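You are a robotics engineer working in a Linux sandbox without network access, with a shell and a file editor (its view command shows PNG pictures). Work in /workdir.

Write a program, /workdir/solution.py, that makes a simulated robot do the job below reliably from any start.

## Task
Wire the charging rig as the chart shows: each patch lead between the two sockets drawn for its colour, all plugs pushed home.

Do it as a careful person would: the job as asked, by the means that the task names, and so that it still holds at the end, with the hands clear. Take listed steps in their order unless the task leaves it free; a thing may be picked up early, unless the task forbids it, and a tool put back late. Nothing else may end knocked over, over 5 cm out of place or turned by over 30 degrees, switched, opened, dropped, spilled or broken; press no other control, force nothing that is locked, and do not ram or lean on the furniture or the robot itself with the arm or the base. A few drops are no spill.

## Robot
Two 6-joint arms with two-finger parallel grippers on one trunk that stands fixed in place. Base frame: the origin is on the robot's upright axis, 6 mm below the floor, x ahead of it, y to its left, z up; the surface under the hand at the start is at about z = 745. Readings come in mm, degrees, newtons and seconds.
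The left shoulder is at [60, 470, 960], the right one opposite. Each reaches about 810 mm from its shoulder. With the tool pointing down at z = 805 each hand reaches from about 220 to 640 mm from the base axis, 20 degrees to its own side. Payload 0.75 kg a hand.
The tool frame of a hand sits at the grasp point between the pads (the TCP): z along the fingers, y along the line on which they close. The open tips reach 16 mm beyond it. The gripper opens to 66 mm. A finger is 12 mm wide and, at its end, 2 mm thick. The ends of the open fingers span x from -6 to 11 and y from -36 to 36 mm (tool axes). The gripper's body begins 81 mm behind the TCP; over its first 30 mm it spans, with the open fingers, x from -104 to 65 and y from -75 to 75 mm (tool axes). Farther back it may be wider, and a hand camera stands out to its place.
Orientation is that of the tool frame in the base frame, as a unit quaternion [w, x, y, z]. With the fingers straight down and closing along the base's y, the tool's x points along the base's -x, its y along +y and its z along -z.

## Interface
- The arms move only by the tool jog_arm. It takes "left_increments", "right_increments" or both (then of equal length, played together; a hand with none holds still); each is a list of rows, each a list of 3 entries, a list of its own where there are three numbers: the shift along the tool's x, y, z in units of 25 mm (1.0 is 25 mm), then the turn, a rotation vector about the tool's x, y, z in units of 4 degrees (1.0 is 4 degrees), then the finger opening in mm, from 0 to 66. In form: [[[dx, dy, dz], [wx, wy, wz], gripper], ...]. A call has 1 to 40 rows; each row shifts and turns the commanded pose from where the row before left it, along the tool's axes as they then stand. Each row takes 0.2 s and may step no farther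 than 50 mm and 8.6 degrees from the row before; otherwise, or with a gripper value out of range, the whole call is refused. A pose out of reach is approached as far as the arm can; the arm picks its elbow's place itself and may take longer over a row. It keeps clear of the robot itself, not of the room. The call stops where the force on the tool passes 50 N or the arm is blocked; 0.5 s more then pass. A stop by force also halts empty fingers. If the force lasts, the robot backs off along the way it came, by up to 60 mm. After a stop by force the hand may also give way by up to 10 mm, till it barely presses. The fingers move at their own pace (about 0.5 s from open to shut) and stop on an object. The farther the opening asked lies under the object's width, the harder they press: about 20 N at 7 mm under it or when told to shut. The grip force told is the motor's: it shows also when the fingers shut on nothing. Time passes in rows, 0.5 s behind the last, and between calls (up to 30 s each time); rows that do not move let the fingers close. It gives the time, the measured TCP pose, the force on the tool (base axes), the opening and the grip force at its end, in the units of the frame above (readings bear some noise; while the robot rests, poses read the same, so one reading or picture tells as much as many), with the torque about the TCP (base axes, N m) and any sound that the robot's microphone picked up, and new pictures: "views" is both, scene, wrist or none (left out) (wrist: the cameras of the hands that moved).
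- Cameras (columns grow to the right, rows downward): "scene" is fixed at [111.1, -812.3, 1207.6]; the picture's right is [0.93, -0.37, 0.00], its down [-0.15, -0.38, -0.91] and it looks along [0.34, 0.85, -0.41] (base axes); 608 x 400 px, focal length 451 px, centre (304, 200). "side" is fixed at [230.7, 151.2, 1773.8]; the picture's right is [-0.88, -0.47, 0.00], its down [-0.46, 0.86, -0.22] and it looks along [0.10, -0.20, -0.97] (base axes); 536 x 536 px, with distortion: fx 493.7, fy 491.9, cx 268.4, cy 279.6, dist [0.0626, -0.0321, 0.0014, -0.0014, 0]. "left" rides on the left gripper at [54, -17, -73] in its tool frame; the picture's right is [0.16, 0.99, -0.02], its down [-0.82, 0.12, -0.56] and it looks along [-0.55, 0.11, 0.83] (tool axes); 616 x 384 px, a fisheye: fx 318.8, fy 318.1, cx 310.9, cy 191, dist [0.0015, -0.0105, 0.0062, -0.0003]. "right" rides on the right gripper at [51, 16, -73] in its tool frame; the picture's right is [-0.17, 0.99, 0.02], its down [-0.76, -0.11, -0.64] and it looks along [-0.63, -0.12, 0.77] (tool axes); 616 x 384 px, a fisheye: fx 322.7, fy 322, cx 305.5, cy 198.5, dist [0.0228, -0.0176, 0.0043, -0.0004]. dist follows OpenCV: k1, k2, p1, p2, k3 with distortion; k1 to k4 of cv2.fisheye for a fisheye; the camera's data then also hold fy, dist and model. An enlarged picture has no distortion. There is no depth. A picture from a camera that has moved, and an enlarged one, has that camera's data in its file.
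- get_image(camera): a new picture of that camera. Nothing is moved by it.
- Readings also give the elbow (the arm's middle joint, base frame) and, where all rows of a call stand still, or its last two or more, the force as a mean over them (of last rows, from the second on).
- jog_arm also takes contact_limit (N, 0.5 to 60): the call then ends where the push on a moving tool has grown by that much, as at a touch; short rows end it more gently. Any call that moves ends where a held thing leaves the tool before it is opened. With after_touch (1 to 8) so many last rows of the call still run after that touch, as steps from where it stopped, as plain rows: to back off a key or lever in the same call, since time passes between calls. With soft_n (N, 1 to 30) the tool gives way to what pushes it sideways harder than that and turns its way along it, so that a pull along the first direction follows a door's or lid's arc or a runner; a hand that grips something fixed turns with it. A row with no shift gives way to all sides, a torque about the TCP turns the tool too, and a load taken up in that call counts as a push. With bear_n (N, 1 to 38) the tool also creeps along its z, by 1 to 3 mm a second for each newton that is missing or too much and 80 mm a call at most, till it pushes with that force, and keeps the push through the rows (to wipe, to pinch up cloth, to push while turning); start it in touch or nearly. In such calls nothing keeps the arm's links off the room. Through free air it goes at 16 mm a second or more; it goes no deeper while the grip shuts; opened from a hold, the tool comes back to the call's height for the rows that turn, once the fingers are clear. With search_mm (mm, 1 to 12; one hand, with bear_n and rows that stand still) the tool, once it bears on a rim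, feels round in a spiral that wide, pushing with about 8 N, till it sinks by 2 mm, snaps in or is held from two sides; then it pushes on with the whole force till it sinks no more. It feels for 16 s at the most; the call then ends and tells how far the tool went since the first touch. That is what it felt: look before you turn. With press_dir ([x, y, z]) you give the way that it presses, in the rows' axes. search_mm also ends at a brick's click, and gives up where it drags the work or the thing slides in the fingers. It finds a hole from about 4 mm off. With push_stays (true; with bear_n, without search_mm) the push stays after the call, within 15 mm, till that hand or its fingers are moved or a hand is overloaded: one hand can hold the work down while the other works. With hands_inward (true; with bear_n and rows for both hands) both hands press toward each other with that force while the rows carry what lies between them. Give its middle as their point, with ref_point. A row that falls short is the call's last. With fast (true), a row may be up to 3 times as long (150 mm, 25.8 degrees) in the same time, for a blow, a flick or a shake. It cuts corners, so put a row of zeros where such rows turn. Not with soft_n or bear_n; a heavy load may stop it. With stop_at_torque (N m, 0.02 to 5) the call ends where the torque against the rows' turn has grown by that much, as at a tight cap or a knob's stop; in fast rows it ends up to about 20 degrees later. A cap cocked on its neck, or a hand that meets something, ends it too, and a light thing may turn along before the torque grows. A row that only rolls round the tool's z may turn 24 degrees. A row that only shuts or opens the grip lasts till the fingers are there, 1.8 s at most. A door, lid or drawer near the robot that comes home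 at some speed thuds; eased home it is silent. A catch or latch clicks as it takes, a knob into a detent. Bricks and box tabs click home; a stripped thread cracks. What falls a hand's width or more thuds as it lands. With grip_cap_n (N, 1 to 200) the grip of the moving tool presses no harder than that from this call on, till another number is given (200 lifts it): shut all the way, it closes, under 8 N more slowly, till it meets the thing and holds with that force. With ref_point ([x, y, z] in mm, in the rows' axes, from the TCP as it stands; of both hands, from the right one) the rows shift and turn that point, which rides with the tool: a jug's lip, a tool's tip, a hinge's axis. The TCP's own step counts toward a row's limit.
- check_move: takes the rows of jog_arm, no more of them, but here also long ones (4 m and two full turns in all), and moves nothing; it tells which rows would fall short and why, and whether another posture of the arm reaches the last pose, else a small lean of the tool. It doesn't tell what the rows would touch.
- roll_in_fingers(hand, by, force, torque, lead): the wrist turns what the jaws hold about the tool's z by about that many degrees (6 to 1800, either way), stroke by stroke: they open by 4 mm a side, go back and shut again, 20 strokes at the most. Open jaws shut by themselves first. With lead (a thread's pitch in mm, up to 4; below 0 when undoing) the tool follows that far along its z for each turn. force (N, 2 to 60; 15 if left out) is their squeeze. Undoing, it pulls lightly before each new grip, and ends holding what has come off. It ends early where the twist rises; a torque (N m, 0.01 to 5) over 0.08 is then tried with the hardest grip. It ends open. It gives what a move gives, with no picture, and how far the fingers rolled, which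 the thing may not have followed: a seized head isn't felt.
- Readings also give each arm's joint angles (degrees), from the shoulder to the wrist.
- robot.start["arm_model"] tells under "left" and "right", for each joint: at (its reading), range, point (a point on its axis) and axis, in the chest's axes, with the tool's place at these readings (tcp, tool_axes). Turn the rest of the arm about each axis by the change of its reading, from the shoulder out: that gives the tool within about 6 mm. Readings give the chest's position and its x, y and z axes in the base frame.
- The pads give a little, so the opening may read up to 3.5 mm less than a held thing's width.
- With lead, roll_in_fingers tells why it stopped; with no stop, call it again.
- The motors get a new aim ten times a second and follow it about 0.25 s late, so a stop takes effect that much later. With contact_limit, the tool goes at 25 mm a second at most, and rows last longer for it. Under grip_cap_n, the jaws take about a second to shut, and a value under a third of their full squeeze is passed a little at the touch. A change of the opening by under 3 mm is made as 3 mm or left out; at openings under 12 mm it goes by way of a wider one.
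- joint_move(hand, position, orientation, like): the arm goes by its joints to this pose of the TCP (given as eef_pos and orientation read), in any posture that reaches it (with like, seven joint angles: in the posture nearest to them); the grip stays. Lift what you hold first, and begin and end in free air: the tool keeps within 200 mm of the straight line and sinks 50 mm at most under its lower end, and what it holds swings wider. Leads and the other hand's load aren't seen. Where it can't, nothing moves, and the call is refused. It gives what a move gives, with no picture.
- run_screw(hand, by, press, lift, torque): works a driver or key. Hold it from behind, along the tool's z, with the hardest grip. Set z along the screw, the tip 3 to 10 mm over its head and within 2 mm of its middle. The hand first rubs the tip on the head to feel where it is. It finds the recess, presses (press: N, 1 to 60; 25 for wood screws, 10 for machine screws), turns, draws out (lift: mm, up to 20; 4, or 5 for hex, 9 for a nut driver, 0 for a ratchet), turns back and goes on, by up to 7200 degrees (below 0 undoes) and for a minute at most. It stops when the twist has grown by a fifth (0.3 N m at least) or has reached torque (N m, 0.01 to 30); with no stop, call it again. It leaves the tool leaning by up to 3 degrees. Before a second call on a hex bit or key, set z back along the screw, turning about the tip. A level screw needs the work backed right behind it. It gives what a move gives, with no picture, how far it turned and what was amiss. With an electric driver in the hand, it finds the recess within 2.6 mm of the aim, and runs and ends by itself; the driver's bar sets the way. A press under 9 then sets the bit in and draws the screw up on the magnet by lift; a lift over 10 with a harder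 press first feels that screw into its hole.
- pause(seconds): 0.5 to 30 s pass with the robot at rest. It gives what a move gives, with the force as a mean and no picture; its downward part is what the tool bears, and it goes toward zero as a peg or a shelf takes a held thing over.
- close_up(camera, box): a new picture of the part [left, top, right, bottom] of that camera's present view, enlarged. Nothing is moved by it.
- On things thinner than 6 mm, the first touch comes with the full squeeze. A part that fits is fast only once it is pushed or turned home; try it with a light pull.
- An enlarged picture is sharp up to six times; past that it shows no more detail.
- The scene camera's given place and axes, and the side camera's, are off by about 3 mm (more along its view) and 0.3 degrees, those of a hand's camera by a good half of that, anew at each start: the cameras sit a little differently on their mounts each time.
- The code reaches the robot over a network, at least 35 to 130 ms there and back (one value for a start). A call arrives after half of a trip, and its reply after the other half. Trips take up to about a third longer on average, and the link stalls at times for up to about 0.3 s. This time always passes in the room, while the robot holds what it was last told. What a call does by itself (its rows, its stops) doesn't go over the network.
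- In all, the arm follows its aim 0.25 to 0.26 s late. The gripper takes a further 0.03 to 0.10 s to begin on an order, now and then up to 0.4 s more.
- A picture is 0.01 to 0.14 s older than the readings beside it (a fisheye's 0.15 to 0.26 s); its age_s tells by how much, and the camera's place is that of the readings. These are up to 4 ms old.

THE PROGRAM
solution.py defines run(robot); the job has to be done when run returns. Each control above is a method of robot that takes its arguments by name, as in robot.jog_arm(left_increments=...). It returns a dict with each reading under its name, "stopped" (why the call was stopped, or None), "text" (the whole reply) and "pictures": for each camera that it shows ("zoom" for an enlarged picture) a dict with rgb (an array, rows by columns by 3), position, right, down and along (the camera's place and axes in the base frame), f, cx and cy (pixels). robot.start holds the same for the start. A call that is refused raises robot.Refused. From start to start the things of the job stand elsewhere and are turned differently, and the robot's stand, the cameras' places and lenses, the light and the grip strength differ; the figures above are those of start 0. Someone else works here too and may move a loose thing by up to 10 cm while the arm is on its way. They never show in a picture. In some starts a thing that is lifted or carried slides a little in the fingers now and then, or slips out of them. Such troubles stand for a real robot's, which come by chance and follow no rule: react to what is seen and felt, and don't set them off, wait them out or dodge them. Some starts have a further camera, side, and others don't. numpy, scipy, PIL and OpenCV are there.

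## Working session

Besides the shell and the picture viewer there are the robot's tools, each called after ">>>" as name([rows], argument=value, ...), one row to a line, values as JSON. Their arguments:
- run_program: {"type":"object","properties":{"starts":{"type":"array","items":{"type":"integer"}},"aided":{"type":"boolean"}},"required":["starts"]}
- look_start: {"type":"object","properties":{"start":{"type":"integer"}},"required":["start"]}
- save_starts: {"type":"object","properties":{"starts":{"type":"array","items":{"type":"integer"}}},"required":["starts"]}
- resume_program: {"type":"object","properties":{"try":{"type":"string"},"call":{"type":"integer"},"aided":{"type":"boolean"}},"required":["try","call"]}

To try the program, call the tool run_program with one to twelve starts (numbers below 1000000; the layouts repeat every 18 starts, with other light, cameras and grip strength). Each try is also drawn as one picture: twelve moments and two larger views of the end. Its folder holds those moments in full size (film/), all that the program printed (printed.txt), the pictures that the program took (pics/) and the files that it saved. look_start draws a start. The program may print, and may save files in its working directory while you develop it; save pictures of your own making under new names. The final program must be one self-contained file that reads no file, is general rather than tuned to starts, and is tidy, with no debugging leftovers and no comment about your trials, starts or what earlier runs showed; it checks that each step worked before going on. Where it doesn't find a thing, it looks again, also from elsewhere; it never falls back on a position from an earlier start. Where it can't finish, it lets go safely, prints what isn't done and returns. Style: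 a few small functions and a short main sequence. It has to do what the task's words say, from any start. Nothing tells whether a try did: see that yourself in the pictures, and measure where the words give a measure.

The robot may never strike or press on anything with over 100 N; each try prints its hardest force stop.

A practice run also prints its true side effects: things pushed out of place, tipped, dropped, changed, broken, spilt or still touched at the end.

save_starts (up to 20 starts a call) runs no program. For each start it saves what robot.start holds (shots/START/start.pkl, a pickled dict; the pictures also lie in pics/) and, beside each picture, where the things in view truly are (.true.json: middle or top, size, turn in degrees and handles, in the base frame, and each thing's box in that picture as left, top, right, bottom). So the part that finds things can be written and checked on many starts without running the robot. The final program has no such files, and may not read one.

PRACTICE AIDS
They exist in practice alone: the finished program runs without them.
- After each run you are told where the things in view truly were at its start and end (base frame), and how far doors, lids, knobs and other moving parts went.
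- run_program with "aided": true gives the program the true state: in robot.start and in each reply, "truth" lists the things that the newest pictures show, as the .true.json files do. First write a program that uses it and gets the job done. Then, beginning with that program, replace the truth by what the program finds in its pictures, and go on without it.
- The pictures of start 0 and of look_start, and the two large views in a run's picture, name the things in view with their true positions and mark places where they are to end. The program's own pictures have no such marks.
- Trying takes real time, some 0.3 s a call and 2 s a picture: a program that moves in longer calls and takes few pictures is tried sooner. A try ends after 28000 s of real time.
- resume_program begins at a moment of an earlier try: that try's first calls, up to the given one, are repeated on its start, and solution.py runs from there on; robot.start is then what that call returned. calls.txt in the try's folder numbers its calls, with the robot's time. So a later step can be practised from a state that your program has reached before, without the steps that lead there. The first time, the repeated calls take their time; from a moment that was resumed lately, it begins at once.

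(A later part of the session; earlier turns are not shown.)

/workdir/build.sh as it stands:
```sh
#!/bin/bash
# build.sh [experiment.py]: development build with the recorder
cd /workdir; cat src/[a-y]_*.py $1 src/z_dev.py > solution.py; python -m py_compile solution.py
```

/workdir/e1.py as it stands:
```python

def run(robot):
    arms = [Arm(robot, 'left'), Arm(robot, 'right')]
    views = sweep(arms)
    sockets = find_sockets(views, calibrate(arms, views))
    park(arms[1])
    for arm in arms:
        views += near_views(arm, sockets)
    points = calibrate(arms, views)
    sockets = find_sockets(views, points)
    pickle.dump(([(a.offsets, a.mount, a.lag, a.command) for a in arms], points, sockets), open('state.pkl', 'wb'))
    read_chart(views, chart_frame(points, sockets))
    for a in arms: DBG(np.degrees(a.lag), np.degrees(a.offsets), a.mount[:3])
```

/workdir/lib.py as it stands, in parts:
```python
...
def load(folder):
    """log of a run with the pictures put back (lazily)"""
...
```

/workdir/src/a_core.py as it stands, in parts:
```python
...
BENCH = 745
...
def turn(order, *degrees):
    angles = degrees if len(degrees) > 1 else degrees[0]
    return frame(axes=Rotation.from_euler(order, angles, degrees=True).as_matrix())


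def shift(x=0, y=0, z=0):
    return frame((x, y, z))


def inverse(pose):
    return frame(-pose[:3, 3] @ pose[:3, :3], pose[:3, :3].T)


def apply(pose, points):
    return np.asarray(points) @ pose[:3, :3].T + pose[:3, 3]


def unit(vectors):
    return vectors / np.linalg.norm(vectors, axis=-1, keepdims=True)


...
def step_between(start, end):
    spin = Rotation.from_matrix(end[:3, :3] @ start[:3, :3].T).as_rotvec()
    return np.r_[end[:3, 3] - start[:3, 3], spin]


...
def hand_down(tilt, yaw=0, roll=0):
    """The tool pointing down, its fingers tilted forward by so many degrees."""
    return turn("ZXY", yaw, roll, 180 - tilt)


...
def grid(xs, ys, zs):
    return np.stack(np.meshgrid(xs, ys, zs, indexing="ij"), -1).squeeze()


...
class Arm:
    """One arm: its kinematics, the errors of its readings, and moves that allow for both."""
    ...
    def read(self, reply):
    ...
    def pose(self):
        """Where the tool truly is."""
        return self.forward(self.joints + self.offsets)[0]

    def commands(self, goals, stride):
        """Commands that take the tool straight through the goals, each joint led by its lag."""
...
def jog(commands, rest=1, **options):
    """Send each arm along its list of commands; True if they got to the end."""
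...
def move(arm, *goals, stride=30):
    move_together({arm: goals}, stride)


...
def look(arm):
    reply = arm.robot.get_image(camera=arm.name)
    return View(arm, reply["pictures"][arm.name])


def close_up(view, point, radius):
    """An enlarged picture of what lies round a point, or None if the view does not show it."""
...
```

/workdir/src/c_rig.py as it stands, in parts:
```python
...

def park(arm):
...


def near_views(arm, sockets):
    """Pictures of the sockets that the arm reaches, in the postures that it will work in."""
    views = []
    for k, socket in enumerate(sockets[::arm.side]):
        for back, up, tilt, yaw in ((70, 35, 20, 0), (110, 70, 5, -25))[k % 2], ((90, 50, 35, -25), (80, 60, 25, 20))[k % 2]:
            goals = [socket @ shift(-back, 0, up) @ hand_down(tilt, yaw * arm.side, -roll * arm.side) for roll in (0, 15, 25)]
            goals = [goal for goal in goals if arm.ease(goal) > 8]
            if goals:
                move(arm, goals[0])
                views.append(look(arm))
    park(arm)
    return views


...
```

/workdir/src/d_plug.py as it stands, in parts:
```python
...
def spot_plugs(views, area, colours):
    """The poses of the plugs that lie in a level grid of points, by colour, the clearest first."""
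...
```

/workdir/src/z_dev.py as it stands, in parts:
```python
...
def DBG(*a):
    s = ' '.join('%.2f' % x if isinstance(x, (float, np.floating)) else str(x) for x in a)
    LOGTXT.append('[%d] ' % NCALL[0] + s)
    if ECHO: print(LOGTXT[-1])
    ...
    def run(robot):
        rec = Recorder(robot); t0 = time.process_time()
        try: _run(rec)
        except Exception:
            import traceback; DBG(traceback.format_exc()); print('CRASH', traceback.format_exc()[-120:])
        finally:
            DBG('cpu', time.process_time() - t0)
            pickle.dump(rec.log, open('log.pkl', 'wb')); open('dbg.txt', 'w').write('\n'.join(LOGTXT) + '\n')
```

>>> run_program(starts=[0,9,10,11,12,13,14,15,16,17], aided=true)

```text
start 0: the program ran to its end; ended at 77 s after 61 calls; force stops 0; side effects: none; picture: runs/009_start0/film.png
truly, at the start (base frame, mm): red patch lead middle [380.0, 96.0, 749.0]; red patch plug middle [471.0, 149.0, 752.0], turned -73.0 degrees; red patch plug middle [480.0, 95.0, 752.0], turned -74.0 degrees; yellow patch lead middle [392.0, 309.0, 748.0]; yellow patch plug middle [497.0, 294.0, 752.0], turned -112.0 degrees; yellow patch plug middle [478.0, 246.0, 752.0], turned -112.0 degrees; purple patch lead middle [338.0, -138.0, 748.0]; purple patch plug middle [439.0, -121.0, 752.0], turned -95.0 degrees; purple patch plug middle [434.0, -173.0, 752.0], turned -95.0 degrees; black patch lead middle [360.0, 9.0, 749.0]; black patch plug middle [458.0, -29.0, 752.0], turned -124.0 degrees; black patch plug middle [430.0, -74.0, 752.0], turned -127.0 degrees; blue patch lead middle [280.0, -362.0, 749.0]; blue patch plug middle [378.0, -331.0, 752.0], turned -87.0 degrees; blue patch plug middle [379.0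, -383.0, 752.0], turned -89.0 degrees; green patch lead middle [296.0, -291.0, 748.0]
truly, at the end (base frame, mm): red patch lead middle [380.0, 96.0, 749.0]; red patch plug middle [471.0, 149.0, 752.0], turned -73.0 degrees; red patch plug middle [480.0, 95.0, 752.0], turned -74.0 degrees; yellow patch lead middle [392.0, 309.0, 748.0]; yellow patch plug middle [497.0, 294.0, 752.0], turned -112.0 degrees; yellow patch plug middle [478.0, 246.0, 752.0], turned -112.0 degrees; purple patch lead middle [338.0, -138.0, 748.0]; purple patch plug middle [439.0, -121.0, 752.0], turned -95.0 degrees; purple patch plug middle [434.0, -173.0, 752.0], turned -95.0 degrees; black patch lead middle [360.0, 9.0, 749.0]; black patch plug middle [458.0, -29.0, 752.0], turned -124.0 degrees; black patch plug middle [430.0, -74.0, 752.0], turned -127.0 degrees; blue patch lead middle [280.0, -362.0, 749.0]; blue patch plug middle [378.0, -331.0, 752.0], turned -87.0 degrees; blue patch plug middle [379.0, -383.0, 752.0], turned -89.0 degrees; green patch lead middle [296.0, -291.0, 748.0]
0 * arm.side, BENCH + 230) @ hand_down(10))
    ~~~~^^^^^^^^^^^^^^^^^^^^^^^^^^^^^^^^^^^^^^^^^^^^^^^^^^^^^^^^^^^^^^^^^^^^^^^^^^^^^^^^^^
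  File "solution.py", line 206, in move
    move_together({arm: goals}, stride)
    ~~~~~~~~~~~~~^^^^^^^^^^^^^^^^^^^^^^
  File "solution.py", line 199, in move_together
    if not jog({arm: arm.commands(own, stride) for arm, own in goals.items()}, rest=2):
                     ~~~~~~~~~~~~^^^^^^^^^^^^^
  File "solution.py", line 159, in commands
    raise Trouble("the %s hand cannot reach there" % self.name)
<run_path>.Trouble: the left hand cannot reach there

start 9: the program ran to its end; ended at 96 s after 75 calls; force stops 0; side effects: none; picture: runs/009_start9/film.png
truly, at the start (base frame, mm): red patch lead middle [297.0, 370.0, 751.0]; red patch plug middle [397.0, 349.0, 754.0], turned -117.0 degrees; red patch plug middle [373.0, 302.0, 754.0], turned -117.0 degrees; yellow patch lead middle [349.0, 454.0, 751.0]; yellow patch plug middle [451.0, 483.0, 754.0], turned -88.0 degrees; yellow patch plug middle [453.0, 431.0, 754.0], turned -88.0 degrees; purple patch lead middle [331.0, -14.0, 751.0]; purple patch plug middle [400.0, 53.0, 754.0], turned -67.0 degrees; purple patch plug middle [438.0, 8.0, 754.0], turned -63.0 degrees; black patch lead middle [296.0, 121.0, 751.0]; black patch plug middle [389.0, 172.0, 754.0], turned -76.0 degrees; black patch plug middle [402.0, 121.0, 754.0], turned -76.0 degrees; blue patch lead middle [323.0, -134.0, 751.0]; blue patch plug middle [422.0, -157.0, 754.0], turned -118.0 degrees; blue patch plug middle [397.0, -203.0, 754.0], turned -118.0 degrees; green patch lead middle [311.0, -50.0, 752.0]
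truly, at the end (base frame, mm): red patch lead middle [297.0, 370.0, 751.0]; red patch plug middle [397.0, 349.0, 754.0], turned -117.0 degrees; red patch plug middle [373.0, 302.0, 754.0], turned -117.0 degrees; yellow patch lead middle [349.0, 454.0, 751.0]; yellow patch plug middle [451.0, 483.0, 754.0], turned -88.0 degrees; yellow patch plug middle [453.0, 431.0, 754.0], turned -88.0 degrees; purple patch lead middle [331.0, -14.0, 751.0]; purple patch plug middle [400.0, 53.0, 754.0], turned -67.0 degrees; purple patch plug middle [438.0, 8.0, 754.0], turned -63.0 degrees; black patch lead middle [296.0, 121.0, 751.0]; black patch plug middle [389.0, 172.0, 754.0], turned -76.0 degrees; black patch plug middle [402.0, 121.0, 754.0], turned -76.0 degrees; blue patch lead middle [323.0, -134.0, 751.0]; blue patch plug middle [422.0, -157.0, 754.0], turned -118.0 degrees; blue patch plug middle [397.0, -203.0, 754.0], turned -118.0 degrees; green patch lead middle [311.0, -50.0, 752.0]
0 * arm.side, BENCH + 230) @ hand_down(10))
    ~~~~^^^^^^^^^^^^^^^^^^^^^^^^^^^^^^^^^^^^^^^^^^^^^^^^^^^^^^^^^^^^^^^^^^^^^^^^^^^^^^^^^^
  File "solution.py", line 206, in move
    move_together({arm: goals}, stride)
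    ~~~~~~~~~~~~~^^^^^^^^^^^^^^^^^^^^^^
  File "solution.py", line 199, in move_together
    if not jog({arm: arm.commands(own, stride) for arm, own in goals.items()}, rest=2):
                     ~~~~~~~~~~~~^^^^^^^^^^^^^
  File "solution.py", line 159, in commands
    raise Trouble("the %s hand cannot reach there" % self.name)
<run_path>.Trouble: the left hand cannot reach there

start 10: the program ran to its end; ended at 86 s after 65 calls; force stops 0; side effects: none; picture: runs/009_start10/film.png
truly, at the start (base frame, mm): red patch lead middle [388.0, 206.0, 747.0]; red patch plug middle [487.0, 224.0, 750.0], turned -94.0 degrees; red patch plug middle [483.0, 172.0, 750.0], turned -94.0 degrees; yellow patch lead middle [356.0, 345.0, 747.0]; yellow patch plug middle [452.0, 305.0, 750.0], turned -127.0 degrees; yellow patch plug middle [421.0, 263.0, 750.0], turned -127.0 degrees; purple patch lead middle [392.0, -51.0, 747.0]; purple patch plug middle [492.0, -50.0, 750.0], turned -105.0 degrees; purple patch plug middle [479.0, -101.0, 750.0], turned -105.0 degrees; black patch lead middle [426.0, 87.0, 747.0]; black patch plug middle [531.0, 92.0, 750.0], turned -102.0 degrees; black patch plug middle [520.0, 41.0, 750.0], turned -102.0 degrees; blue patch lead middle [289.0, -263.0, 747.0]; blue patch plug middle [390.0, -261.0, 750.0], turned -104.0 degrees; blue patch plug middle [377.0, -312.0, 750.0], turned -104.0 degrees; green patch lead middle [373.0, -198.0, 747.0]
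truly, at the end (base frame, mm): red patch lead middle [388.0, 206.0, 747.0]; red patch plug middle [487.0, 224.0, 750.0], turned -94.0 degrees; red patch plug middle [483.0, 172.0, 750.0], turned -94.0 degrees; yellow patch lead middle [356.0, 345.0, 747.0]; yellow patch plug middle [452.0, 305.0, 750.0], turned -127.0 degrees; yellow patch plug middle [421.0, 263.0, 750.0], turned -127.0 degrees; purple patch lead middle [392.0, -51.0, 747.0]; purple patch plug middle [492.0, -50.0, 750.0], turned -105.0 degrees; purple patch plug middle [479.0, -101.0, 750.0], turned -105.0 degrees; black patch lead middle [426.0, 87.0, 747.0]; black patch plug middle [531.0, 92.0, 750.0], turned -102.0 degrees; black patch plug middle [520.0, 41.0, 750.0], turned -102.0 degrees; blue patch lead middle [289.0, -263.0, 747.0]; blue patch plug middle [390.0, -261.0, 750.0], turned -104.0 degrees; blue patch plug middle [377.0, -312.0, 750.0], turned -104.0 degrees; green patch lead middle [373.0, -198.0, 747.0]
0 * arm.side, BENCH + 230) @ hand_down(10))
    ~~~~^^^^^^^^^^^^^^^^^^^^^^^^^^^^^^^^^^^^^^^^^^^^^^^^^^^^^^^^^^^^^^^^^^^^^^^^^^^^^^^^^^
  File "solution.py", line 206, in move
    move_together({arm: goals}, stride)
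    ~~~~~~~~~~~~~^^^^^^^^^^^^^^^^^^^^^^
  File "solution.py", line 199, in move_together
    if not jog({arm: arm.commands(own, stride) for arm, own in goals.items()}, rest=2):
                     ~~~~~~~~~~~~^^^^^^^^^^^^^
  File "solution.py", line 159, in commands
    raise Trouble("the %s hand cannot reach there" % self.name)
<run_path>.Trouble: the left hand cannot reach there

start 11: the program ran to its end; ended at 94 s after 75 calls; force stops 0; side effects: none; picture: runs/009_start11/film.png
truly, at the start (base frame, mm): red patch lead middle [351.0, 244.0, 747.0]; red patch plug middle [431.0, 305.0, 750.0], turned -68.0 degrees; red patch plug middle [451.0, 257.0, 750.0], turned -68.0 degrees; yellow patch lead middle [354.0, 520.0, 747.0]; yellow patch plug middle [458.0, 506.0, 750.0], turned -112.0 degrees; yellow patch plug middle [439.0, 458.0, 750.0], turned -112.0 degrees; purple patch lead middle [371.0, 86.0, 747.0]; purple patch plug middle [471.0, 117.0, 750.0], turned -106.0 degrees; purple patch plug middle [457.0, 67.0, 750.0], turned -106.0 degrees; black patch lead middle [255.0, 183.0, 747.0]; black patch plug middle [358.0, 159.0, 750.0], turned -116.0 degrees; black patch plug middle [334.0, 113.0, 750.0], turned -118.0 degrees; blue patch lead middle [309.0, -172.0, 747.0]; blue patch plug middle [396.0, -122.0, 750.0], turned -75.0 degrees; blue patch plug middle [409.0, -172.0, 750.0], turned -75.0 degrees; green patch lead middle [313.0, -79.0, 747.0]
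truly, at the end (base frame, mm): red patch lead middle [351.0, 244.0, 747.0]; red patch plug middle [431.0, 305.0, 750.0], turned -68.0 degrees; red patch plug middle [451.0, 257.0, 750.0], turned -68.0 degrees; yellow patch lead middle [354.0, 520.0, 747.0]; yellow patch plug middle [458.0, 506.0, 750.0], turned -112.0 degrees; yellow patch plug middle [439.0, 458.0, 750.0], turned -112.0 degrees; purple patch lead middle [371.0, 86.0, 747.0]; purple patch plug middle [471.0, 117.0, 750.0], turned -106.0 degrees; purple patch plug middle [457.0, 67.0, 750.0], turned -106.0 degrees; black patch lead middle [255.0, 183.0, 747.0]; black patch plug middle [358.0, 159.0, 750.0], turned -116.0 degrees; black patch plug middle [334.0, 113.0, 750.0], turned -118.0 degrees; blue patch lead middle [309.0, -172.0, 747.0]; blue patch plug middle [396.0, -122.0, 750.0], turned -75.0 degrees; blue patch plug middle [409.0, -172.0, 750.0], turned -75.0 degrees; green patch lead middle [313.0, -79.0, 747.0]
0 * arm.side, BENCH + 230) @ hand_down(10))
    ~~~~^^^^^^^^^^^^^^^^^^^^^^^^^^^^^^^^^^^^^^^^^^^^^^^^^^^^^^^^^^^^^^^^^^^^^^^^^^^^^^^^^^
  File "solution.py", line 206, in move
    move_together({arm: goals}, stride)
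    ~~~~~~~~~~~~~^^^^^^^^^^^^^^^^^^^^^^
  File "solution.py", line 199, in move_together
    if not jog({arm: arm.commands(own, stride) for arm, own in goals.items()}, rest=2):
                     ~~~~~~~~~~~~^^^^^^^^^^^^^
  File "solution.py", line 159, in commands
    raise Trouble("the %s hand cannot reach there" % self.name)
<run_path>.Trouble: the left hand cannot reach there

start 12: the program ran to its end; ended at 74 s after 61 calls; force stops 0; side effects: none; picture: runs/009_start12/film.png
truly, at the start (base frame, mm): red patch lead middle [361.0, 145.0, 750.0]; red patch plug middle [425.0, 222.0, 753.0], turned -54.0 degrees; red patch plug middle [455.0, 180.0, 753.0], turned -54.0 degrees; yellow patch lead middle [374.0, 299.0, 750.0]; yellow patch plug middle [472.0, 335.0, 753.0], turned -84.0 degrees; yellow patch plug middle [478.0, 283.0, 753.0], turned -84.0 degrees; purple patch lead middle [351.0, -42.0, 751.0]; purple patch plug middle [448.0, -13.0, 753.0], turned -91.0 degrees; purple patch plug middle [446.0, -61.0, 753.0], turned -83.0 degrees; black patch lead middle [333.0, -22.0, 751.0]; black patch plug middle [386.0, 71.0, 753.0], turned -46.0 degrees; black patch plug middle [419.0, 32.0, 754.0], turned -46.0 degrees; blue patch lead middle [429.0, -293.0, 750.0]; blue patch plug middle [520.0, -252.0, 753.0], turned -81.0 degrees; blue patch plug middle [528.0, -303.0, 753.0], turned -81.0 degrees; green patch lead middle [433.0, -104.0, 750.0]
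truly, at the end (base frame, mm): red patch lead middle [361.0, 145.0, 750.0]; red patch plug middle [425.0, 222.0, 753.0], turned -54.0 degrees; red patch plug middle [455.0, 180.0, 753.0], turned -54.0 degrees; yellow patch lead middle [374.0, 299.0, 750.0]; yellow patch plug middle [472.0, 335.0, 753.0], turned -84.0 degrees; yellow patch plug middle [478.0, 283.0, 753.0], turned -84.0 degrees; purple patch lead middle [351.0, -42.0, 751.0]; purple patch plug middle [448.0, -13.0, 753.0], turned -91.0 degrees; purple patch plug middle [446.0, -61.0, 753.0], turned -83.0 degrees; black patch lead middle [333.0, -22.0, 751.0]; black patch plug middle [386.0, 71.0, 753.0], turned -46.0 degrees; black patch plug middle [419.0, 32.0, 754.0], turned -46.0 degrees; blue patch lead middle [429.0, -293.0, 750.0]; blue patch plug middle [520.0, -252.0, 753.0], turned -81.0 degrees; blue patch plug middle [528.0, -303.0, 753.0], turned -81.0 degrees; green patch lead middle [433.0, -104.0, 750.0]
0 * arm.side, BENCH + 230) @ hand_down(10))
    ~~~~^^^^^^^^^^^^^^^^^^^^^^^^^^^^^^^^^^^^^^^^^^^^^^^^^^^^^^^^^^^^^^^^^^^^^^^^^^^^^^^^^^
  File "solution.py", line 206, in move
    move_together({arm: goals}, stride)
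    ~~~~~~~~~~~~~^^^^^^^^^^^^^^^^^^^^^^
  File "solution.py", line 199, in move_together
    if not jog({arm: arm.commands(own, stride) for arm, own in goals.items()}, rest=2):
                     ~~~~~~~~~~~~^^^^^^^^^^^^^
  File "solution.py", line 159, in commands
    raise Trouble("the %s hand cannot reach there" % self.name)
<run_path>.Trouble: the left hand cannot reach there

start 13: the program ran to its end; ended at 87 s after 71 calls; force stops 0; side effects: none; picture: runs/009_start13/film.png
truly, at the start (base frame, mm): red patch lead middle [333.0, 237.0, 746.0]; red patch plug middle [426.0, 276.0, 749.0], turned -82.0 degrees; red patch plug middle [433.0, 225.0, 749.0], turned -82.0 degrees; yellow patch lead middle [402.0, 482.0, 746.0]; yellow patch plug middle [500.0, 445.0, 749.0], turned -125.0 degrees; yellow patch plug middle [470.0, 402.0, 749.0], turned -125.0 degrees; purple patch lead middle [343.0, 52.0, 746.0]; purple patch plug middle [444.0, 63.0, 749.0], turned -99.0 degrees; purple patch plug middle [435.0, 12.0, 749.0], turned -99.0 degrees; black patch lead middle [260.0, 91.0, 746.0]; black patch plug middle [356.0, 118.0, 749.0], turned -89.0 degrees; black patch plug middle [367.0, 69.0, 749.0], turned -90.0 degrees; blue patch lead middle [324.0, -221.0, 746.0]; blue patch plug middle [415.0, -178.0, 749.0], turned -79.0 degrees; blue patch plug middle [425.0, -229.0, 749.0], turned -79.0 degrees; green patch lead middle [340.0, -39.0, 746.0]
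truly, at the end (base frame, mm): red patch lead middle [333.0, 237.0, 746.0]; red patch plug middle [426.0, 276.0, 749.0], turned -82.0 degrees; red patch plug middle [433.0, 225.0, 749.0], turned -82.0 degrees; yellow patch lead middle [402.0, 482.0, 746.0]; yellow patch plug middle [500.0, 445.0, 749.0], turned -125.0 degrees; yellow patch plug middle [470.0, 402.0, 749.0], turned -125.0 degrees; purple patch lead middle [343.0, 52.0, 746.0]; purple patch plug middle [444.0, 63.0, 749.0], turned -99.0 degrees; purple patch plug middle [435.0, 12.0, 749.0], turned -99.0 degrees; black patch lead middle [260.0, 91.0, 746.0]; black patch plug middle [356.0, 118.0, 749.0], turned -89.0 degrees; black patch plug middle [367.0, 69.0, 749.0], turned -90.0 degrees; blue patch lead middle [324.0, -221.0, 746.0]; blue patch plug middle [415.0, -178.0, 749.0], turned -79.0 degrees; blue patch plug middle [425.0, -229.0, 749.0], turned -79.0 degrees; green patch lead middle [340.0, -39.0, 746.0]
0 * arm.side, BENCH + 230) @ hand_down(10))
    ~~~~^^^^^^^^^^^^^^^^^^^^^^^^^^^^^^^^^^^^^^^^^^^^^^^^^^^^^^^^^^^^^^^^^^^^^^^^^^^^^^^^^^
  File "solution.py", line 206, in move
    move_together({arm: goals}, stride)
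    ~~~~~~~~~~~~~^^^^^^^^^^^^^^^^^^^^^^
  File "solution.py", line 199, in move_together
    if not jog({arm: arm.commands(own, stride) for arm, own in goals.items()}, rest=2):
                     ~~~~~~~~~~~~^^^^^^^^^^^^^
  File "solution.py", line 159, in commands
    raise Trouble("the %s hand cannot reach there" % self.name)
<run_path>.Trouble: the left hand cannot reach there

start 14: the program ran to its end; ended at 84 s after 69 calls; force stops 0; side effects: none; picture: runs/009_start14/film.png
truly, at the start (base frame, mm): red patch lead middle [319.0, 261.0, 741.0]; red patch plug middle [422.0, 274.0, 744.0], turned -96.0 degrees; red patch plug middle [414.0, 225.0, 744.0], turned -95.0 degrees; yellow patch lead middle [339.0, 424.0, 741.0]; yellow patch plug middle [438.0, 384.0, 744.0], turned -126.0 degrees; yellow patch plug middle [407.0, 342.0, 744.0], turned -126.0 degrees; purple patch lead middle [359.0, -37.0, 741.0]; purple patch plug middle [447.0, 16.0, 744.0], turned -73.0 degrees; purple patch plug middle [461.0, -33.0, 744.0], turned -73.0 degrees; black patch lead middle [289.0, 175.0, 742.0]; black patch plug middle [390.0, 136.0, 744.0], turned -125.0 degrees; black patch plug middle [358.0, 95.0, 744.0], turned -127.0 degrees; blue patch lead middle [321.0, -236.0, 741.0]; blue patch plug middle [423.0, -232.0, 744.0], turned -102.0 degrees; blue patch plug middle [412.0, -283.0, 744.0], turned -102.0 degrees; green patch lead middle [287.0, -107.0, 741.0]
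truly, at the end (base frame, mm): red patch lead middle [319.0, 261.0, 741.0]; red patch plug middle [422.0, 274.0, 744.0], turned -96.0 degrees; red patch plug middle [414.0, 225.0, 744.0], turned -95.0 degrees; yellow patch lead middle [339.0, 424.0, 741.0]; yellow patch plug middle [438.0, 384.0, 744.0], turned -126.0 degrees; yellow patch plug middle [407.0, 342.0, 744.0], turned -126.0 degrees; purple patch lead middle [359.0, -37.0, 741.0]; purple patch plug middle [447.0, 16.0, 744.0], turned -73.0 degrees; purple patch plug middle [461.0, -33.0, 744.0], turned -73.0 degrees; black patch lead middle [289.0, 175.0, 742.0]; black patch plug middle [390.0, 136.0, 744.0], turned -125.0 degrees; black patch plug middle [358.0, 95.0, 744.0], turned -127.0 degrees; blue patch lead middle [321.0, -236.0, 741.0]; blue patch plug middle [423.0, -232.0, 744.0], turned -102.0 degrees; blue patch plug middle [412.0, -283.0, 744.0], turned -102.0 degrees; green patch lead middle [287.0, -107.0, 741.0]
0 * arm.side, BENCH + 230) @ hand_down(10))
    ~~~~^^^^^^^^^^^^^^^^^^^^^^^^^^^^^^^^^^^^^^^^^^^^^^^^^^^^^^^^^^^^^^^^^^^^^^^^^^^^^^^^^^
  File "solution.py", line 206, in move
    move_together({arm: goals}, stride)
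    ~~~~~~~~~~~~~^^^^^^^^^^^^^^^^^^^^^^
  File "solution.py", line 199, in move_together
    if not jog({arm: arm.commands(own, stride) for arm, own in goals.items()}, rest=2):
                     ~~~~~~~~~~~~^^^^^^^^^^^^^
  File "solution.py", line 159, in commands
    raise Trouble("the %s hand cannot reach there" % self.name)
<run_path>.Trouble: the left hand cannot reach there

start 15: the program ran to its end; ended at 83 s after 65 calls; force stops 0; side effects: none; picture: runs/009_start15/film.png
truly, at the start (base frame, mm): red patch lead middle [423.0, 160.0, 739.0]; red patch plug middle [521.0, 188.0, 743.0], turned -89.0 degrees; red patch plug middle [522.0, 136.0, 743.0], turned -89.0 degrees; yellow patch lead middle [404.0, 361.0, 739.0]; yellow patch plug middle [507.0, 334.0, 743.0], turned -119.0 degrees; yellow patch plug middle [482.0, 288.0, 743.0], turned -119.0 degrees; purple patch lead middle [399.0, -19.0, 739.0]; purple patch plug middle [497.0, 7.0, 743.0], turned -90.0 degrees; purple patch plug middle [498.0, -45.0, 743.0], turned -90.0 degrees; black patch lead middle [324.0, 90.0, 739.0]; black patch plug middle [430.0, 91.0, 743.0], turned -104.0 degrees; black patch plug middle [418.0, 40.0, 743.0], turned -104.0 degrees; blue patch lead middle [349.0, -251.0, 739.0]; blue patch plug middle [448.0, -267.0, 743.0], turned -114.0 degrees; blue patch plug middle [429.0, -314.0, 743.0], turned -114.0 degrees; green patch lead middle [355.0, -199.0, 741.0]
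truly, at the end (base frame, mm): red patch lead middle [423.0, 160.0, 739.0]; red patch plug middle [521.0, 188.0, 743.0], turned -89.0 degrees; red patch plug middle [522.0, 136.0, 743.0], turned -89.0 degrees; yellow patch lead middle [404.0, 361.0, 739.0]; yellow patch plug middle [507.0, 334.0, 743.0], turned -119.0 degrees; yellow patch plug middle [482.0, 288.0, 743.0], turned -119.0 degrees; purple patch lead middle [399.0, -19.0, 739.0]; purple patch plug middle [497.0, 7.0, 743.0], turned -90.0 degrees; purple patch plug middle [498.0, -45.0, 743.0], turned -90.0 degrees; black patch lead middle [324.0, 90.0, 739.0]; black patch plug middle [430.0, 91.0, 743.0], turned -104.0 degrees; black patch plug middle [418.0, 40.0, 743.0], turned -104.0 degrees; blue patch lead middle [349.0, -251.0, 739.0]; blue patch plug middle [448.0, -267.0, 743.0], turned -114.0 degrees; blue patch plug middle [429.0, -314.0, 743.0], turned -114.0 degrees; green patch lead middle [355.0, -199.0, 741.0]
0 * arm.side, BENCH + 230) @ hand_down(10))
    ~~~~^^^^^^^^^^^^^^^^^^^^^^^^^^^^^^^^^^^^^^^^^^^^^^^^^^^^^^^^^^^^^^^^^^^^^^^^^^^^^^^^^^
  File "solution.py", line 206, in move
    move_together({arm: goals}, stride)
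    ~~~~~~~~~~~~~^^^^^^^^^^^^^^^^^^^^^^
  File "solution.py", line 199, in move_together
    if not jog({arm: arm.commands(own, stride) for arm, own in goals.items()}, rest=2):
                     ~~~~~~~~~~~~^^^^^^^^^^^^^
  File "solution.py", line 159, in commands
    raise Trouble("the %s hand cannot reach there" % self.name)
<run_path>.Trouble: the left hand cannot reach there

start 16: the program ran to its end; ended at 90 s after 71 calls; force stops 0; side effects: none; picture: runs/009_start16/film.png
truly, at the start (base frame, mm): red patch lead middle [293.0, 187.0, 744.0]; red patch plug middle [362.0, 260.0, 747.0], turned -58.0 degrees; red patch plug middle [389.0, 216.0, 747.0], turned -58.0 degrees; yellow patch lead middle [351.0, 370.0, 744.0]; yellow patch plug middle [435.0, 433.0, 747.0], turned -68.0 degrees; yellow patch plug middle [455.0, 384.0, 747.0], turned -68.0 degrees; purple patch lead middle [370.0, 2.0, 744.0]; purple patch plug middle [470.0, 8.0, 747.0], turned -102.0 degrees; purple patch plug middle [460.0, -43.0, 747.0], turned -102.0 degrees; black patch lead middle [368.0, 154.0, 744.0]; black patch plug middle [472.0, 188.0, 747.0], turned -117.0 degrees; black patch plug middle [448.0, 142.0, 747.0], turned -117.0 degrees; blue patch lead middle [263.0, -164.0, 743.0]; blue patch plug middle [361.0, -142.0, 747.0], turned -92.0 degrees; blue patch plug middle [359.0, -194.0, 748.0], turned -92.0 degrees; green patch lead middle [373.0, -196.0, 744.0]
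truly, at the end (base frame, mm): red patch lead middle [293.0, 187.0, 744.0]; red patch plug middle [362.0, 260.0, 747.0], turned -58.0 degrees; red patch plug middle [389.0, 216.0, 747.0], turned -58.0 degrees; yellow patch lead middle [351.0, 370.0, 744.0]; yellow patch plug middle [435.0, 433.0, 747.0], turned -68.0 degrees; yellow patch plug middle [455.0, 384.0, 747.0], turned -68.0 degrees; purple patch lead middle [370.0, 2.0, 744.0]; purple patch plug middle [470.0, 8.0, 747.0], turned -102.0 degrees; purple patch plug middle [460.0, -43.0, 747.0], turned -102.0 degrees; black patch lead middle [368.0, 154.0, 744.0]; black patch plug middle [472.0, 188.0, 747.0], turned -117.0 degrees; black patch plug middle [448.0, 142.0, 747.0], turned -117.0 degrees; blue patch lead middle [263.0, -164.0, 743.0]; blue patch plug middle [361.0, -142.0, 747.0], turned -92.0 degrees; blue patch plug middle [359.0, -194.0, 748.0], turned -92.0 degrees; green patch lead middle [373.0, -196.0, 744.0]
0 * arm.side, BENCH + 230) @ hand_down(10))
    ~~~~^^^^^^^^^^^^^^^^^^^^^^^^^^^^^^^^^^^^^^^^^^^^^^^^^^^^^^^^^^^^^^^^^^^^^^^^^^^^^^^^^^
  File "solution.py", line 206, in move
    move_together({arm: goals}, stride)
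    ~~~~~~~~~~~~~^^^^^^^^^^^^^^^^^^^^^^
  File "solution.py", line 199, in move_together
    if not jog({arm: arm.commands(own, stride) for arm, own in goals.items()}, rest=2):
                     ~~~~~~~~~~~~^^^^^^^^^^^^^
  File "solution.py", line 159, in commands
    raise Trouble("the %s hand cannot reach there" % self.name)
<run_path>.Trouble: the left hand cannot reach there

start 17: the program ran to its end; ended at 74 s after 59 calls; force stops 0; side effects: none; picture: runs/009_start17/film.png
truly, at the start (base frame, mm): red patch lead middle [362.0, 126.0, 744.0]; red patch plug middle [446.0, 185.0, 746.0], turned -70.0 degrees; red patch plug middle [464.0, 136.0, 746.0], turned -70.0 degrees; yellow patch lead middle [302.0, 231.0, 743.0]; yellow patch plug middle [391.0, 290.0, 746.0], turned -71.0 degrees; yellow patch plug middle [408.0, 241.0, 746.0], turned -71.0 degrees; purple patch lead middle [409.0, -149.0, 744.0]; purple patch plug middle [490.0, -87.0, 746.0], turned -66.0 degrees; purple patch plug middle [509.0, -134.0, 746.0], turned -67.0 degrees; black patch lead middle [336.0, 52.0, 744.0]; black patch plug middle [442.0, 34.0, 746.0], turned -114.0 degrees; black patch plug middle [421.0, -14.0, 746.0], turned -114.0 degrees; blue patch lead middle [425.0, -292.0, 743.0]; blue patch plug middle [525.0, -269.0, 746.0], turned -92.0 degrees; blue patch plug middle [524.0, -321.0, 746.0], turned -92.0 degrees; green patch lead middle [419.0, -215.0, 744.0]
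truly, at the end (base frame, mm): red patch lead middle [362.0, 126.0, 744.0]; red patch plug middle [446.0, 185.0, 746.0], turned -70.0 degrees; red patch plug middle [464.0, 136.0, 746.0], turned -70.0 degrees; yellow patch lead middle [302.0, 231.0, 743.0]; yellow patch plug middle [391.0, 290.0, 746.0], turned -71.0 degrees; yellow patch plug middle [408.0, 241.0, 746.0], turned -71.0 degrees; purple patch lead middle [409.0, -149.0, 744.0]; purple patch plug middle [490.0, -87.0, 746.0], turned -66.0 degrees; purple patch plug middle [509.0, -134.0, 746.0], turned -67.0 degrees; black patch lead middle [336.0, 52.0, 744.0]; black patch plug middle [442.0, 34.0, 746.0], turned -114.0 degrees; black patch plug middle [421.0, -14.0, 746.0], turned -114.0 degrees; blue patch lead middle [425.0, -292.0, 743.0]; blue patch plug middle [525.0, -269.0, 746.0], turned -92.0 degrees; blue patch plug middle [524.0, -321.0, 746.0], turned -92.0 degrees; green patch lead middle [419.0, -215.0, 744.0]
0 * arm.side, BENCH + 230) @ hand_down(10))
    ~~~~^^^^^^^^^^^^^^^^^^^^^^^^^^^^^^^^^^^^^^^^^^^^^^^^^^^^^^^^^^^^^^^^^^^^^^^^^^^^^^^^^^
  File "solution.py", line 206, in move
    move_together({arm: goals}, stride)
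    ~~~~~~~~~~~~~^^^^^^^^^^^^^^^^^^^^^^
  File "solution.py", line 199, in move_together
    if not jog({arm: arm.commands(own, stride) for arm, own in goals.items()}, rest=2):
                     ~~~~~~~~~~~~^^^^^^^^^^^^^
  File "solution.py", line 159, in commands
    raise Trouble("the %s hand cannot reach there" % self.name)
<run_path>.Trouble: the left hand cannot reach there
```

```bash
cd /workdir; ls src runs | tr '\n' ' '; python - <<'E'
s=open('src/c_rig.py').read()
a=s.index('def park(arm):');b=s.index('def near_views')
s=s[:a]+'''def park(arm):
    """Draw the hand up and back toward its shoulder, then out of the other hand's way."""
    inward = 60 * unit(arm.pivots[0, :2] - arm.pose[:2, 3])
    rise = [shift(*inward, BENCH + 150 - arm.pose[2, 3]) @ arm.pose] if arm.pose[2, 3] < BENCH + 140 else []
    move(arm, *rise, shift(330, 440 * arm.side, BENCH + 230) @ hand_down(10))


'''+s[b:]
open('src/c_rig.py','w').write(s)
s=open('src/z_dev.py').read()
s=s.replace("print(traceback.format_exc()[-600:])","print('CRASH', traceback.format_exc()[-120:])")
open('src/z_dev.py','w').write(s)
E
grep -h "rings\|panel" runs/009_start*/dbg.txt | grep -v "\^\|sockets" | paste - - ; ./build.sh e1.py
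```

```text
runs: 002_start0 003_start11 003_start5 003_start8 004_start0 006_start0 007_start0 008_start0 008_start1 008_start2 008_start3 008_start4 008_start5 008_start6 008_start7 008_start8 009_start0 009_start10 009_start11 009_start12 009_start13 009_start14 009_start15 009_start16 009_start17 009_start9  src: a_core.py b_calib.py c_rig.py d_plug.py z_dev.py [36] panel 252 271 516.88 -4.11	[36] rings [0.97 0.86 0.84 0.84]
[36] panel 175 187 550.23 -7.03	[36] rings [0.98 0.89 0.85 0.49]
[36] panel 256 259 517.07 4.97	[36] rings [0.98 0.87 0.85 0.49]
[36] panel 175 186 551.56 6.31	[36] rings [0.98 0.86 0.79 0.68]
[36] panel 183 188 500.92 -1.06	[36] rings [0.98 0.9  0.86 0.4 ]
[36] panel 277 278 495.14 -1.97	[36] rings [0.97 0.89 0.82 0.31]
[36] panel 187 208 554.02 -2.67	[36] rings [0.97 0.87 0.83 0.5 ]
[36] panel 205 209 517.52 3.74	[36] rings [0.97 0.88 0.87 0.63]
[36] panel 224 237 548.96 7.09	[36] rings [0.97 0.87 0.85 0.35]
[36] panel 218 219 463.21 -1.45	[36] rings [0.98 0.87 0.86 0.86]
```

>>> run_program(starts=[0,4], aided=true)

```text
start 0: the program ran to its end; ended at 124 s after 95 calls; force stops 0; side effects: none; picture: runs/010_start0/film.png
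truly, at the start (base frame, mm): red patch lead middle [380.0, 96.0, 749.0]; red patch plug middle [471.0, 149.0, 752.0], turned -73.0 degrees; red patch plug middle [480.0, 95.0, 752.0], turned -74.0 degrees; yellow patch lead middle [392.0, 309.0, 748.0]; yellow patch plug middle [497.0, 294.0, 752.0], turned -112.0 degrees; yellow patch plug middle [478.0, 246.0, 752.0], turned -112.0 degrees; purple patch lead middle [338.0, -138.0, 748.0]; purple patch plug middle [439.0, -121.0, 752.0], turned -95.0 degrees; purple patch plug middle [434.0, -173.0, 752.0], turned -95.0 degrees; black patch lead middle [360.0, 9.0, 749.0]; black patch plug middle [458.0, -29.0, 752.0], turned -124.0 degrees; black patch plug middle [430.0, -74.0, 752.0], turned -127.0 degrees; blue patch lead middle [280.0, -362.0, 749.0]; blue patch plug middle [378.0, -331.0, 752.0], turned -87.0 degrees; blue patch plug middle [379.0, -383.0, 752.0], turned -89.0 degrees; green patch lead middle [296.0, -291.0, 748.0]
truly, at the end (base frame, mm): red patch lead middle [380.0, 96.0, 749.0]; red patch plug middle [471.0, 149.0, 752.0], turned -73.0 degrees; red patch plug middle [480.0, 95.0, 752.0], turned -74.0 degrees; yellow patch lead middle [392.0, 309.0, 748.0]; yellow patch plug middle [497.0, 294.0, 752.0], turned -112.0 degrees; yellow patch plug middle [478.0, 246.0, 752.0], turned -112.0 degrees; purple patch lead middle [338.0, -138.0, 748.0]; purple patch plug middle [439.0, -121.0, 752.0], turned -95.0 degrees; purple patch plug middle [434.0, -173.0, 752.0], turned -95.0 degrees; black patch lead middle [360.0, 9.0, 749.0]; black patch plug middle [458.0, -29.0, 752.0], turned -124.0 degrees; black patch plug middle [430.0, -74.0, 752.0], turned -127.0 degrees; blue patch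 lead middle [280.0, -362.0, 749.0]; blue patch plug middle [378.0, -331.0, 752.0], turned -87.0 degrees; blue patch plug middle [379.0, -383.0, 752.0], turned -89.0 degrees; green patch lead middle [296.0, -291.0, 748.0]

start 4: the program ran to its end; ended at 121 s after 93 calls; force stops 0; side effects: none; picture: runs/010_start4/film.png
truly, at the start (base frame, mm): red patch lead middle [303.0, 146.0, 746.0]; red patch plug middle [379.0, 215.0, 750.0], turned -62.0 degrees; red patch plug middle [403.0, 169.0, 750.0], turned -62.0 degrees; yellow patch lead middle [301.0, 296.0, 744.0]; yellow patch plug middle [404.0, 320.0, 750.0], turned -91.0 degrees; yellow patch plug middle [403.0, 268.0, 750.0], turned -91.0 degrees; purple patch lead middle [428.0, -48.0, 747.0]; purple patch plug middle [531.0, -45.0, 750.0], turned -103.0 degrees; purple patch plug middle [519.0, -96.0, 750.0], turned -103.0 degrees; black patch lead middle [362.0, 50.0, 747.0]; black patch plug middle [460.0, 93.0, 750.0], turned -81.0 degrees; black patch plug middle [469.0, 41.0, 750.0], turned -81.0 degrees; blue patch lead middle [423.0, -275.0, 747.0]; blue patch plug middle [524.0, -291.0, 750.0], turned -114.0 degrees; blue patch plug middle [503.0, -338.0, 750.0], turned -114.0 degrees; green patch lead middle [369.0, -214.0, 748.0]
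truly, at the end (base frame, mm): red patch lead middle [303.0, 146.0, 746.0]; red patch plug middle [379.0, 215.0, 750.0], turned -62.0 degrees; red patch plug middle [403.0, 169.0, 750.0], turned -62.0 degrees; yellow patch lead middle [301.0, 296.0, 744.0]; yellow patch plug middle [404.0, 320.0, 750.0], turned -91.0 degrees; yellow patch plug middle [403.0, 268.0, 750.0], turned -91.0 degrees; purple patch lead middle [428.0, -48.0, 747.0]; purple patch plug middle [531.0, -45.0, 750.0], turned -103.0 degrees; purple patch plug middle [519.0, -96.0, 750.0], turned -103.0 degrees; black patch lead middle [362.0, 50.0, 747.0]; black patch plug middle [460.0, 93.0, 750.0], turned -81.0 degrees; black patch plug middle [469.0, 41.0, 750.0], turned -81.0 degrees; blue patch lead middle [423.0, -275.0, 747.0]; blue patch plug middle [524.0, -291.0, 750.0], turned -114.0 degrees; blue patch plug middle [503.0, -338.0, 750.0], turned -114.0 degrees; green patch lead middle [369.0, -214.0, 748.0]
```

```bash
cd /workdir; cat runs/010_start[04]/dbg.txt | cut -c1-330; tail -2 runs/010_start0/calls.txt; cat >> src/z_dev.py <<'E'
def restore(robot, folder):
    cal, points, sockets = pickle.load(open('/workdir/runs/%s/state.pkl' % folder, 'rb'))
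    if 'arm_model' not in robot.start: robot.start['arm_model'] = pickle.load(open('/workdir/runs/%s/log.pkl' % folder, 'rb'))[0][2]['arm_model']
    arms = [Arm(robot, 'left'), Arm(robot, 'right')]
    for a, c in zip(arms, cal): a.offsets, a.mount, a.lag, a.command = c
    return arms, points, sockets
def scene_zoom(robot, X, rad, cam='scene'):
    p = pickle.load(open('/workdir/runs/%s/log.pkl' % BASE, 'rb'))[0][2]['pictures'][cam]
    l = np.array([p['right'], p['down'], p['along']]) @ (X - p['position']); u = l[:2] / l[2] * p['f'] + [p['cx'], p['cy']]; w = rad * p['f'] / l[2]
    robot.close_up(camera=cam, box=[max(0, int(v)) for v in (u[0] - w, u[1] - w, u[0] + w, u[1] + w)])
def err(a, b):
    e = step_between(np.eye(4), inverse(a) @ b); e[3:] = np.degrees(e[3:]); return e.round(1)
E
cat > e2.py <<'E'

BASE = '010_start0'
def run(robot):
    arms, points, S = restore(robot, BASE); arm = arms[0]
    tilt = 30
    level = S[2][2, 3] - 38
    p = shift(492, 98, level) @ turn('z', 16)
    move(arm, p @ shift(-35, 0, 130) @ hand_down(tilt), p @ shift(-45, 0, 50) @ hand_down(tilt - 15))
    v = look(arm); z = close_up(v, apply(p, (-12, 0, 0)), 45)
    p = spot_plugs([v], apply(p, grid(range(-90, 30), range(-35, 60), [0])), ['red'])['red']; p = min(p, key=lambda q: q[1, 3])
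    G = shift(-21, 0, 13) @ hand_down(tilt)
    arm.opening = 30
    for h in (30, 15, 6, 3, 0, -3, -6):
        move(arm, shift(z=h) @ p @ G, stride=8) if h > 0 else jog({arm: arm.commands([shift(z=h) @ p @ G], 8)}, rest=2)
        DBG('down', h, err(p, arm.pose @ inverse(G)), arm.force)
    v = look(arm); close_up(v, apply(p, (-12, 0, 0)), 35); scene_zoom(robot, p[:3, 3], 50)
    arm.opening = 0
    jog({arm: []}, rest=3); DBG('gap', arm.gap, robot.last['left_grip_force'], err(p, arm.pose @ inverse(G)))
    v = look(arm); close_up(v, apply(p, (-12, 0, 0)), 35); scene_zoom(robot, p[:3, 3], 50)
    G = inverse(p) @ arm.pose; t = np.degrees(np.arctan2(G[0, 2], -G[2, 2])); G = shift(G[0, 3], 0, G[2, 3]) @ hand_down(t); DBG('G', G[:3, 3], t)
    move(arm, shift(-20, 0, 40) @ arm.pose, stride=10)
    v = look(arm); close_up(v, apply(arm.pose @ inverse(G), (-12, 0, 0)), 35); scene_zoom(robot, arm.pose[:3, 3], 150)
    for d in (45, 35, 30, 26, 23, 21):
        move(arm, S[2] @ shift(-d) @ G, stride=10)
        DBG('near', d, err(S[2], arm.pose @ inverse(G)), arm.force, arm.gap)
        if d in (45, 30, 21):
            v = look(arm); close_up(v, apply(arm.pose @ inverse(G), (0, 0, 0)), 35)
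    scene_zoom(robot, S[2][:3, 3], 60)
    pickle.dump(([(a.offsets, a.mount, a.lag, a.command) for a in arms], G, S), open('state.pkl', 'wb'))
E
./build.sh e2.py
```

```text
[36] calib 1443 367 0.15 0.91 [0.08 0.07 0.07] [0.03 0.03 0.03] [  4  47  31  77   6 118   7  30  33  80  40 150  25  39  37  66  85 104  44  12  82  28 123  51]
[36] panel 257 272 516.44 -4.08
[36] rings [0.97 0.89 0.87 0.87]
[95] calib 4662 875 0.18 0.91 [0.14 0.12 0.14] [0.03 0.03 0.03] [  3  38  32 143  12 189  10  34  53 116  61 206  16  22  36 109 106 154  34  10  86  34 163  77  41  59  58  84  31 101  95 107 121  40 172 179  54  51  86  65  17 138  95  75  75 148  51 119 125 108  81 114]
[95] panel 536 566 517.18 -4.17
[95] rings [0.97 0.9  0.88 0.88]
[95] rings [0.86 0.71 0.7  0.48]
[95] chart [0 1 0 2 1 3 2 3 4 5 4 5] [0.99 1.   0.99 1.   1.   0.99 1.   0.99 1.   1.   1.   1.  ]
[95] [[ 0.15  0.5   0.21  0.32  0.09  0.41]
 [-0.22 -0.96 -0.28 -0.72 -0.44 -0.17]] [-0.55 -0.13 -0.32  1.47 -0.69 -1.08] [ 1.94  0.46 -1.86]
[95] [[ 0.18 -0.19  0.09 -0.11 -0.03  0.38]
 [-0.04 -1.32  0.36  0.14 -0.15  0.05]] [-0.45 -0.4  -0.03  1.09 -1.16 -2.86] [ 1.65  1.07 -0.45]
[95] cpu 69.97
[36] calib 1750 409 0.15 0.91 [0.09 0.09 0.05] [0.04 0.03 0.03] [ 12  79  13  60  20 142  49  89  32  73  70 127  93  43  66  72 117  88  76   0  81  25 134  35]
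[36] panel 283 294 563.03 -1.76
[36] rings [0.97 0.9  0.89 0.37]
[93] calib 4582 905 0.18 0.90 [0.15 0.11 0.15] [0.04 0.04 0.05] [ 12  94  22  74  30 191  49 100  43 148 113 124  91  24 104  80 117 123  74   0  69  20 156  41  18  60  58  63  22  81  94 104  63 108  70 114  65 174  41  39  72  78  21 145  84  97  98  96 148  96 105]
[93] panel 577 601 562.09 -1.84
[93] rings [0.97 0.89 0.87 0.36]
[93] rings [0.94 0.73 0.72 0.4 ]
[93] chart [0 1 0 2 1 3 2 3 4 5 4 5] [1.   0.99 1.   1.   0.99 0.99 1.   0.99 1.   1.   1.   1.  ]
[93] [[ 0.2   0.63  0.14 -0.7   0.42  0.46]
 [ 0.2  -1.06 -0.5  -0.33 -0.29  0.54]] [-0.26  0.02 -0.25  2.84 -1.34 -0.77] [-0.96  1.21  0.97]
[93] [[ 0.11  0.27  0.17 -0.46 -0.02  0.31]
 [ 0.18 -1.09 -0.35 -0.3  -0.33  0.31]] [ 0.83  0.2   0.22 -4.75  0.56 -2.32] [1.57 2.18 0.58]
[93] cpu 69.70
94 118.6 s get_image
95 123.5 s jog_arm
```

>>> resume_program(try="010_start0", call=95, aided=true)

```text
start 0: the program ran to its end; ended at 152 s after 34 calls; force stops 0; side effects: rig red lead b is still touched; picture: runs/011_start0/film.png
truly, at the start (base frame, mm): red patch lead middle [380.0, 96.0, 749.0]; red patch plug middle [471.0, 149.0, 752.0], turned -73.0 degrees; red patch plug middle [480.0, 95.0, 752.0], turned -74.0 degrees; yellow patch lead middle [392.0, 309.0, 748.0]; yellow patch plug middle [497.0, 294.0, 752.0], turned -112.0 degrees; yellow patch plug middle [478.0, 246.0, 752.0], turned -112.0 degrees; purple patch lead middle [338.0, -138.0, 748.0]; purple patch plug middle [439.0, -121.0, 752.0], turned -95.0 degrees; purple patch plug middle [434.0, -173.0, 752.0], turned -95.0 degrees; black patch lead middle [360.0, 9.0, 749.0]; black patch plug middle [458.0, -29.0, 752.0], turned -124.0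 degrees; black patch plug middle [430.0, -74.0, 752.0], turned -127.0 degrees; blue patch lead middle [280.0, -362.0, 749.0]; blue patch plug middle [378.0, -331.0, 752.0], turned -87.0 degrees; blue patch plug middle [379.0, -383.0, 752.0], turned -89.0 degrees; green patch lead middle [296.0, -291.0, 748.0]
truly, at the end (base frame, mm): red patch lead middle [382.0, 123.0, 761.0]; red patch plug middle [470.0, 147.0, 752.0], turned -85.0 degrees; red patch plug middle [485.0, 122.0, 790.0], turned -93.0 degrees; yellow patch lead middle [392.0, 309.0, 748.0]; yellow patch plug middle [497.0, 294.0, 752.0], turned -112.0 degrees; yellow patch plug middle [478.0, 246.0, 752.0], turned -112.0 degrees; purple patch lead middle [338.0, -138.0, 748.0]; purple patch plug middle [439.0, -121.0, 752.0], turned -95.0 degrees; purple patch plug middle [434.0, -173.0, 752.0], turned -95.0 degrees; black patch lead middle [367.0, 33.0, 755.0]; black patch plug middle [449.0, -4.0, 754.0], turned -140.0 degrees; black patch plug middle [430.0, -74.0, 752.0], turned -134.0 degrees; blue patch lead middle [280.0, -362.0, 749.0]; blue patch plug middle [378.0, -331.0, 752.0], turned -87.0 degrees; blue patch plug middle [379.0, -383.0, 752.0], turned -89.0 degrees; green patch lead middle [296.0, -291.0, 748.0]
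```

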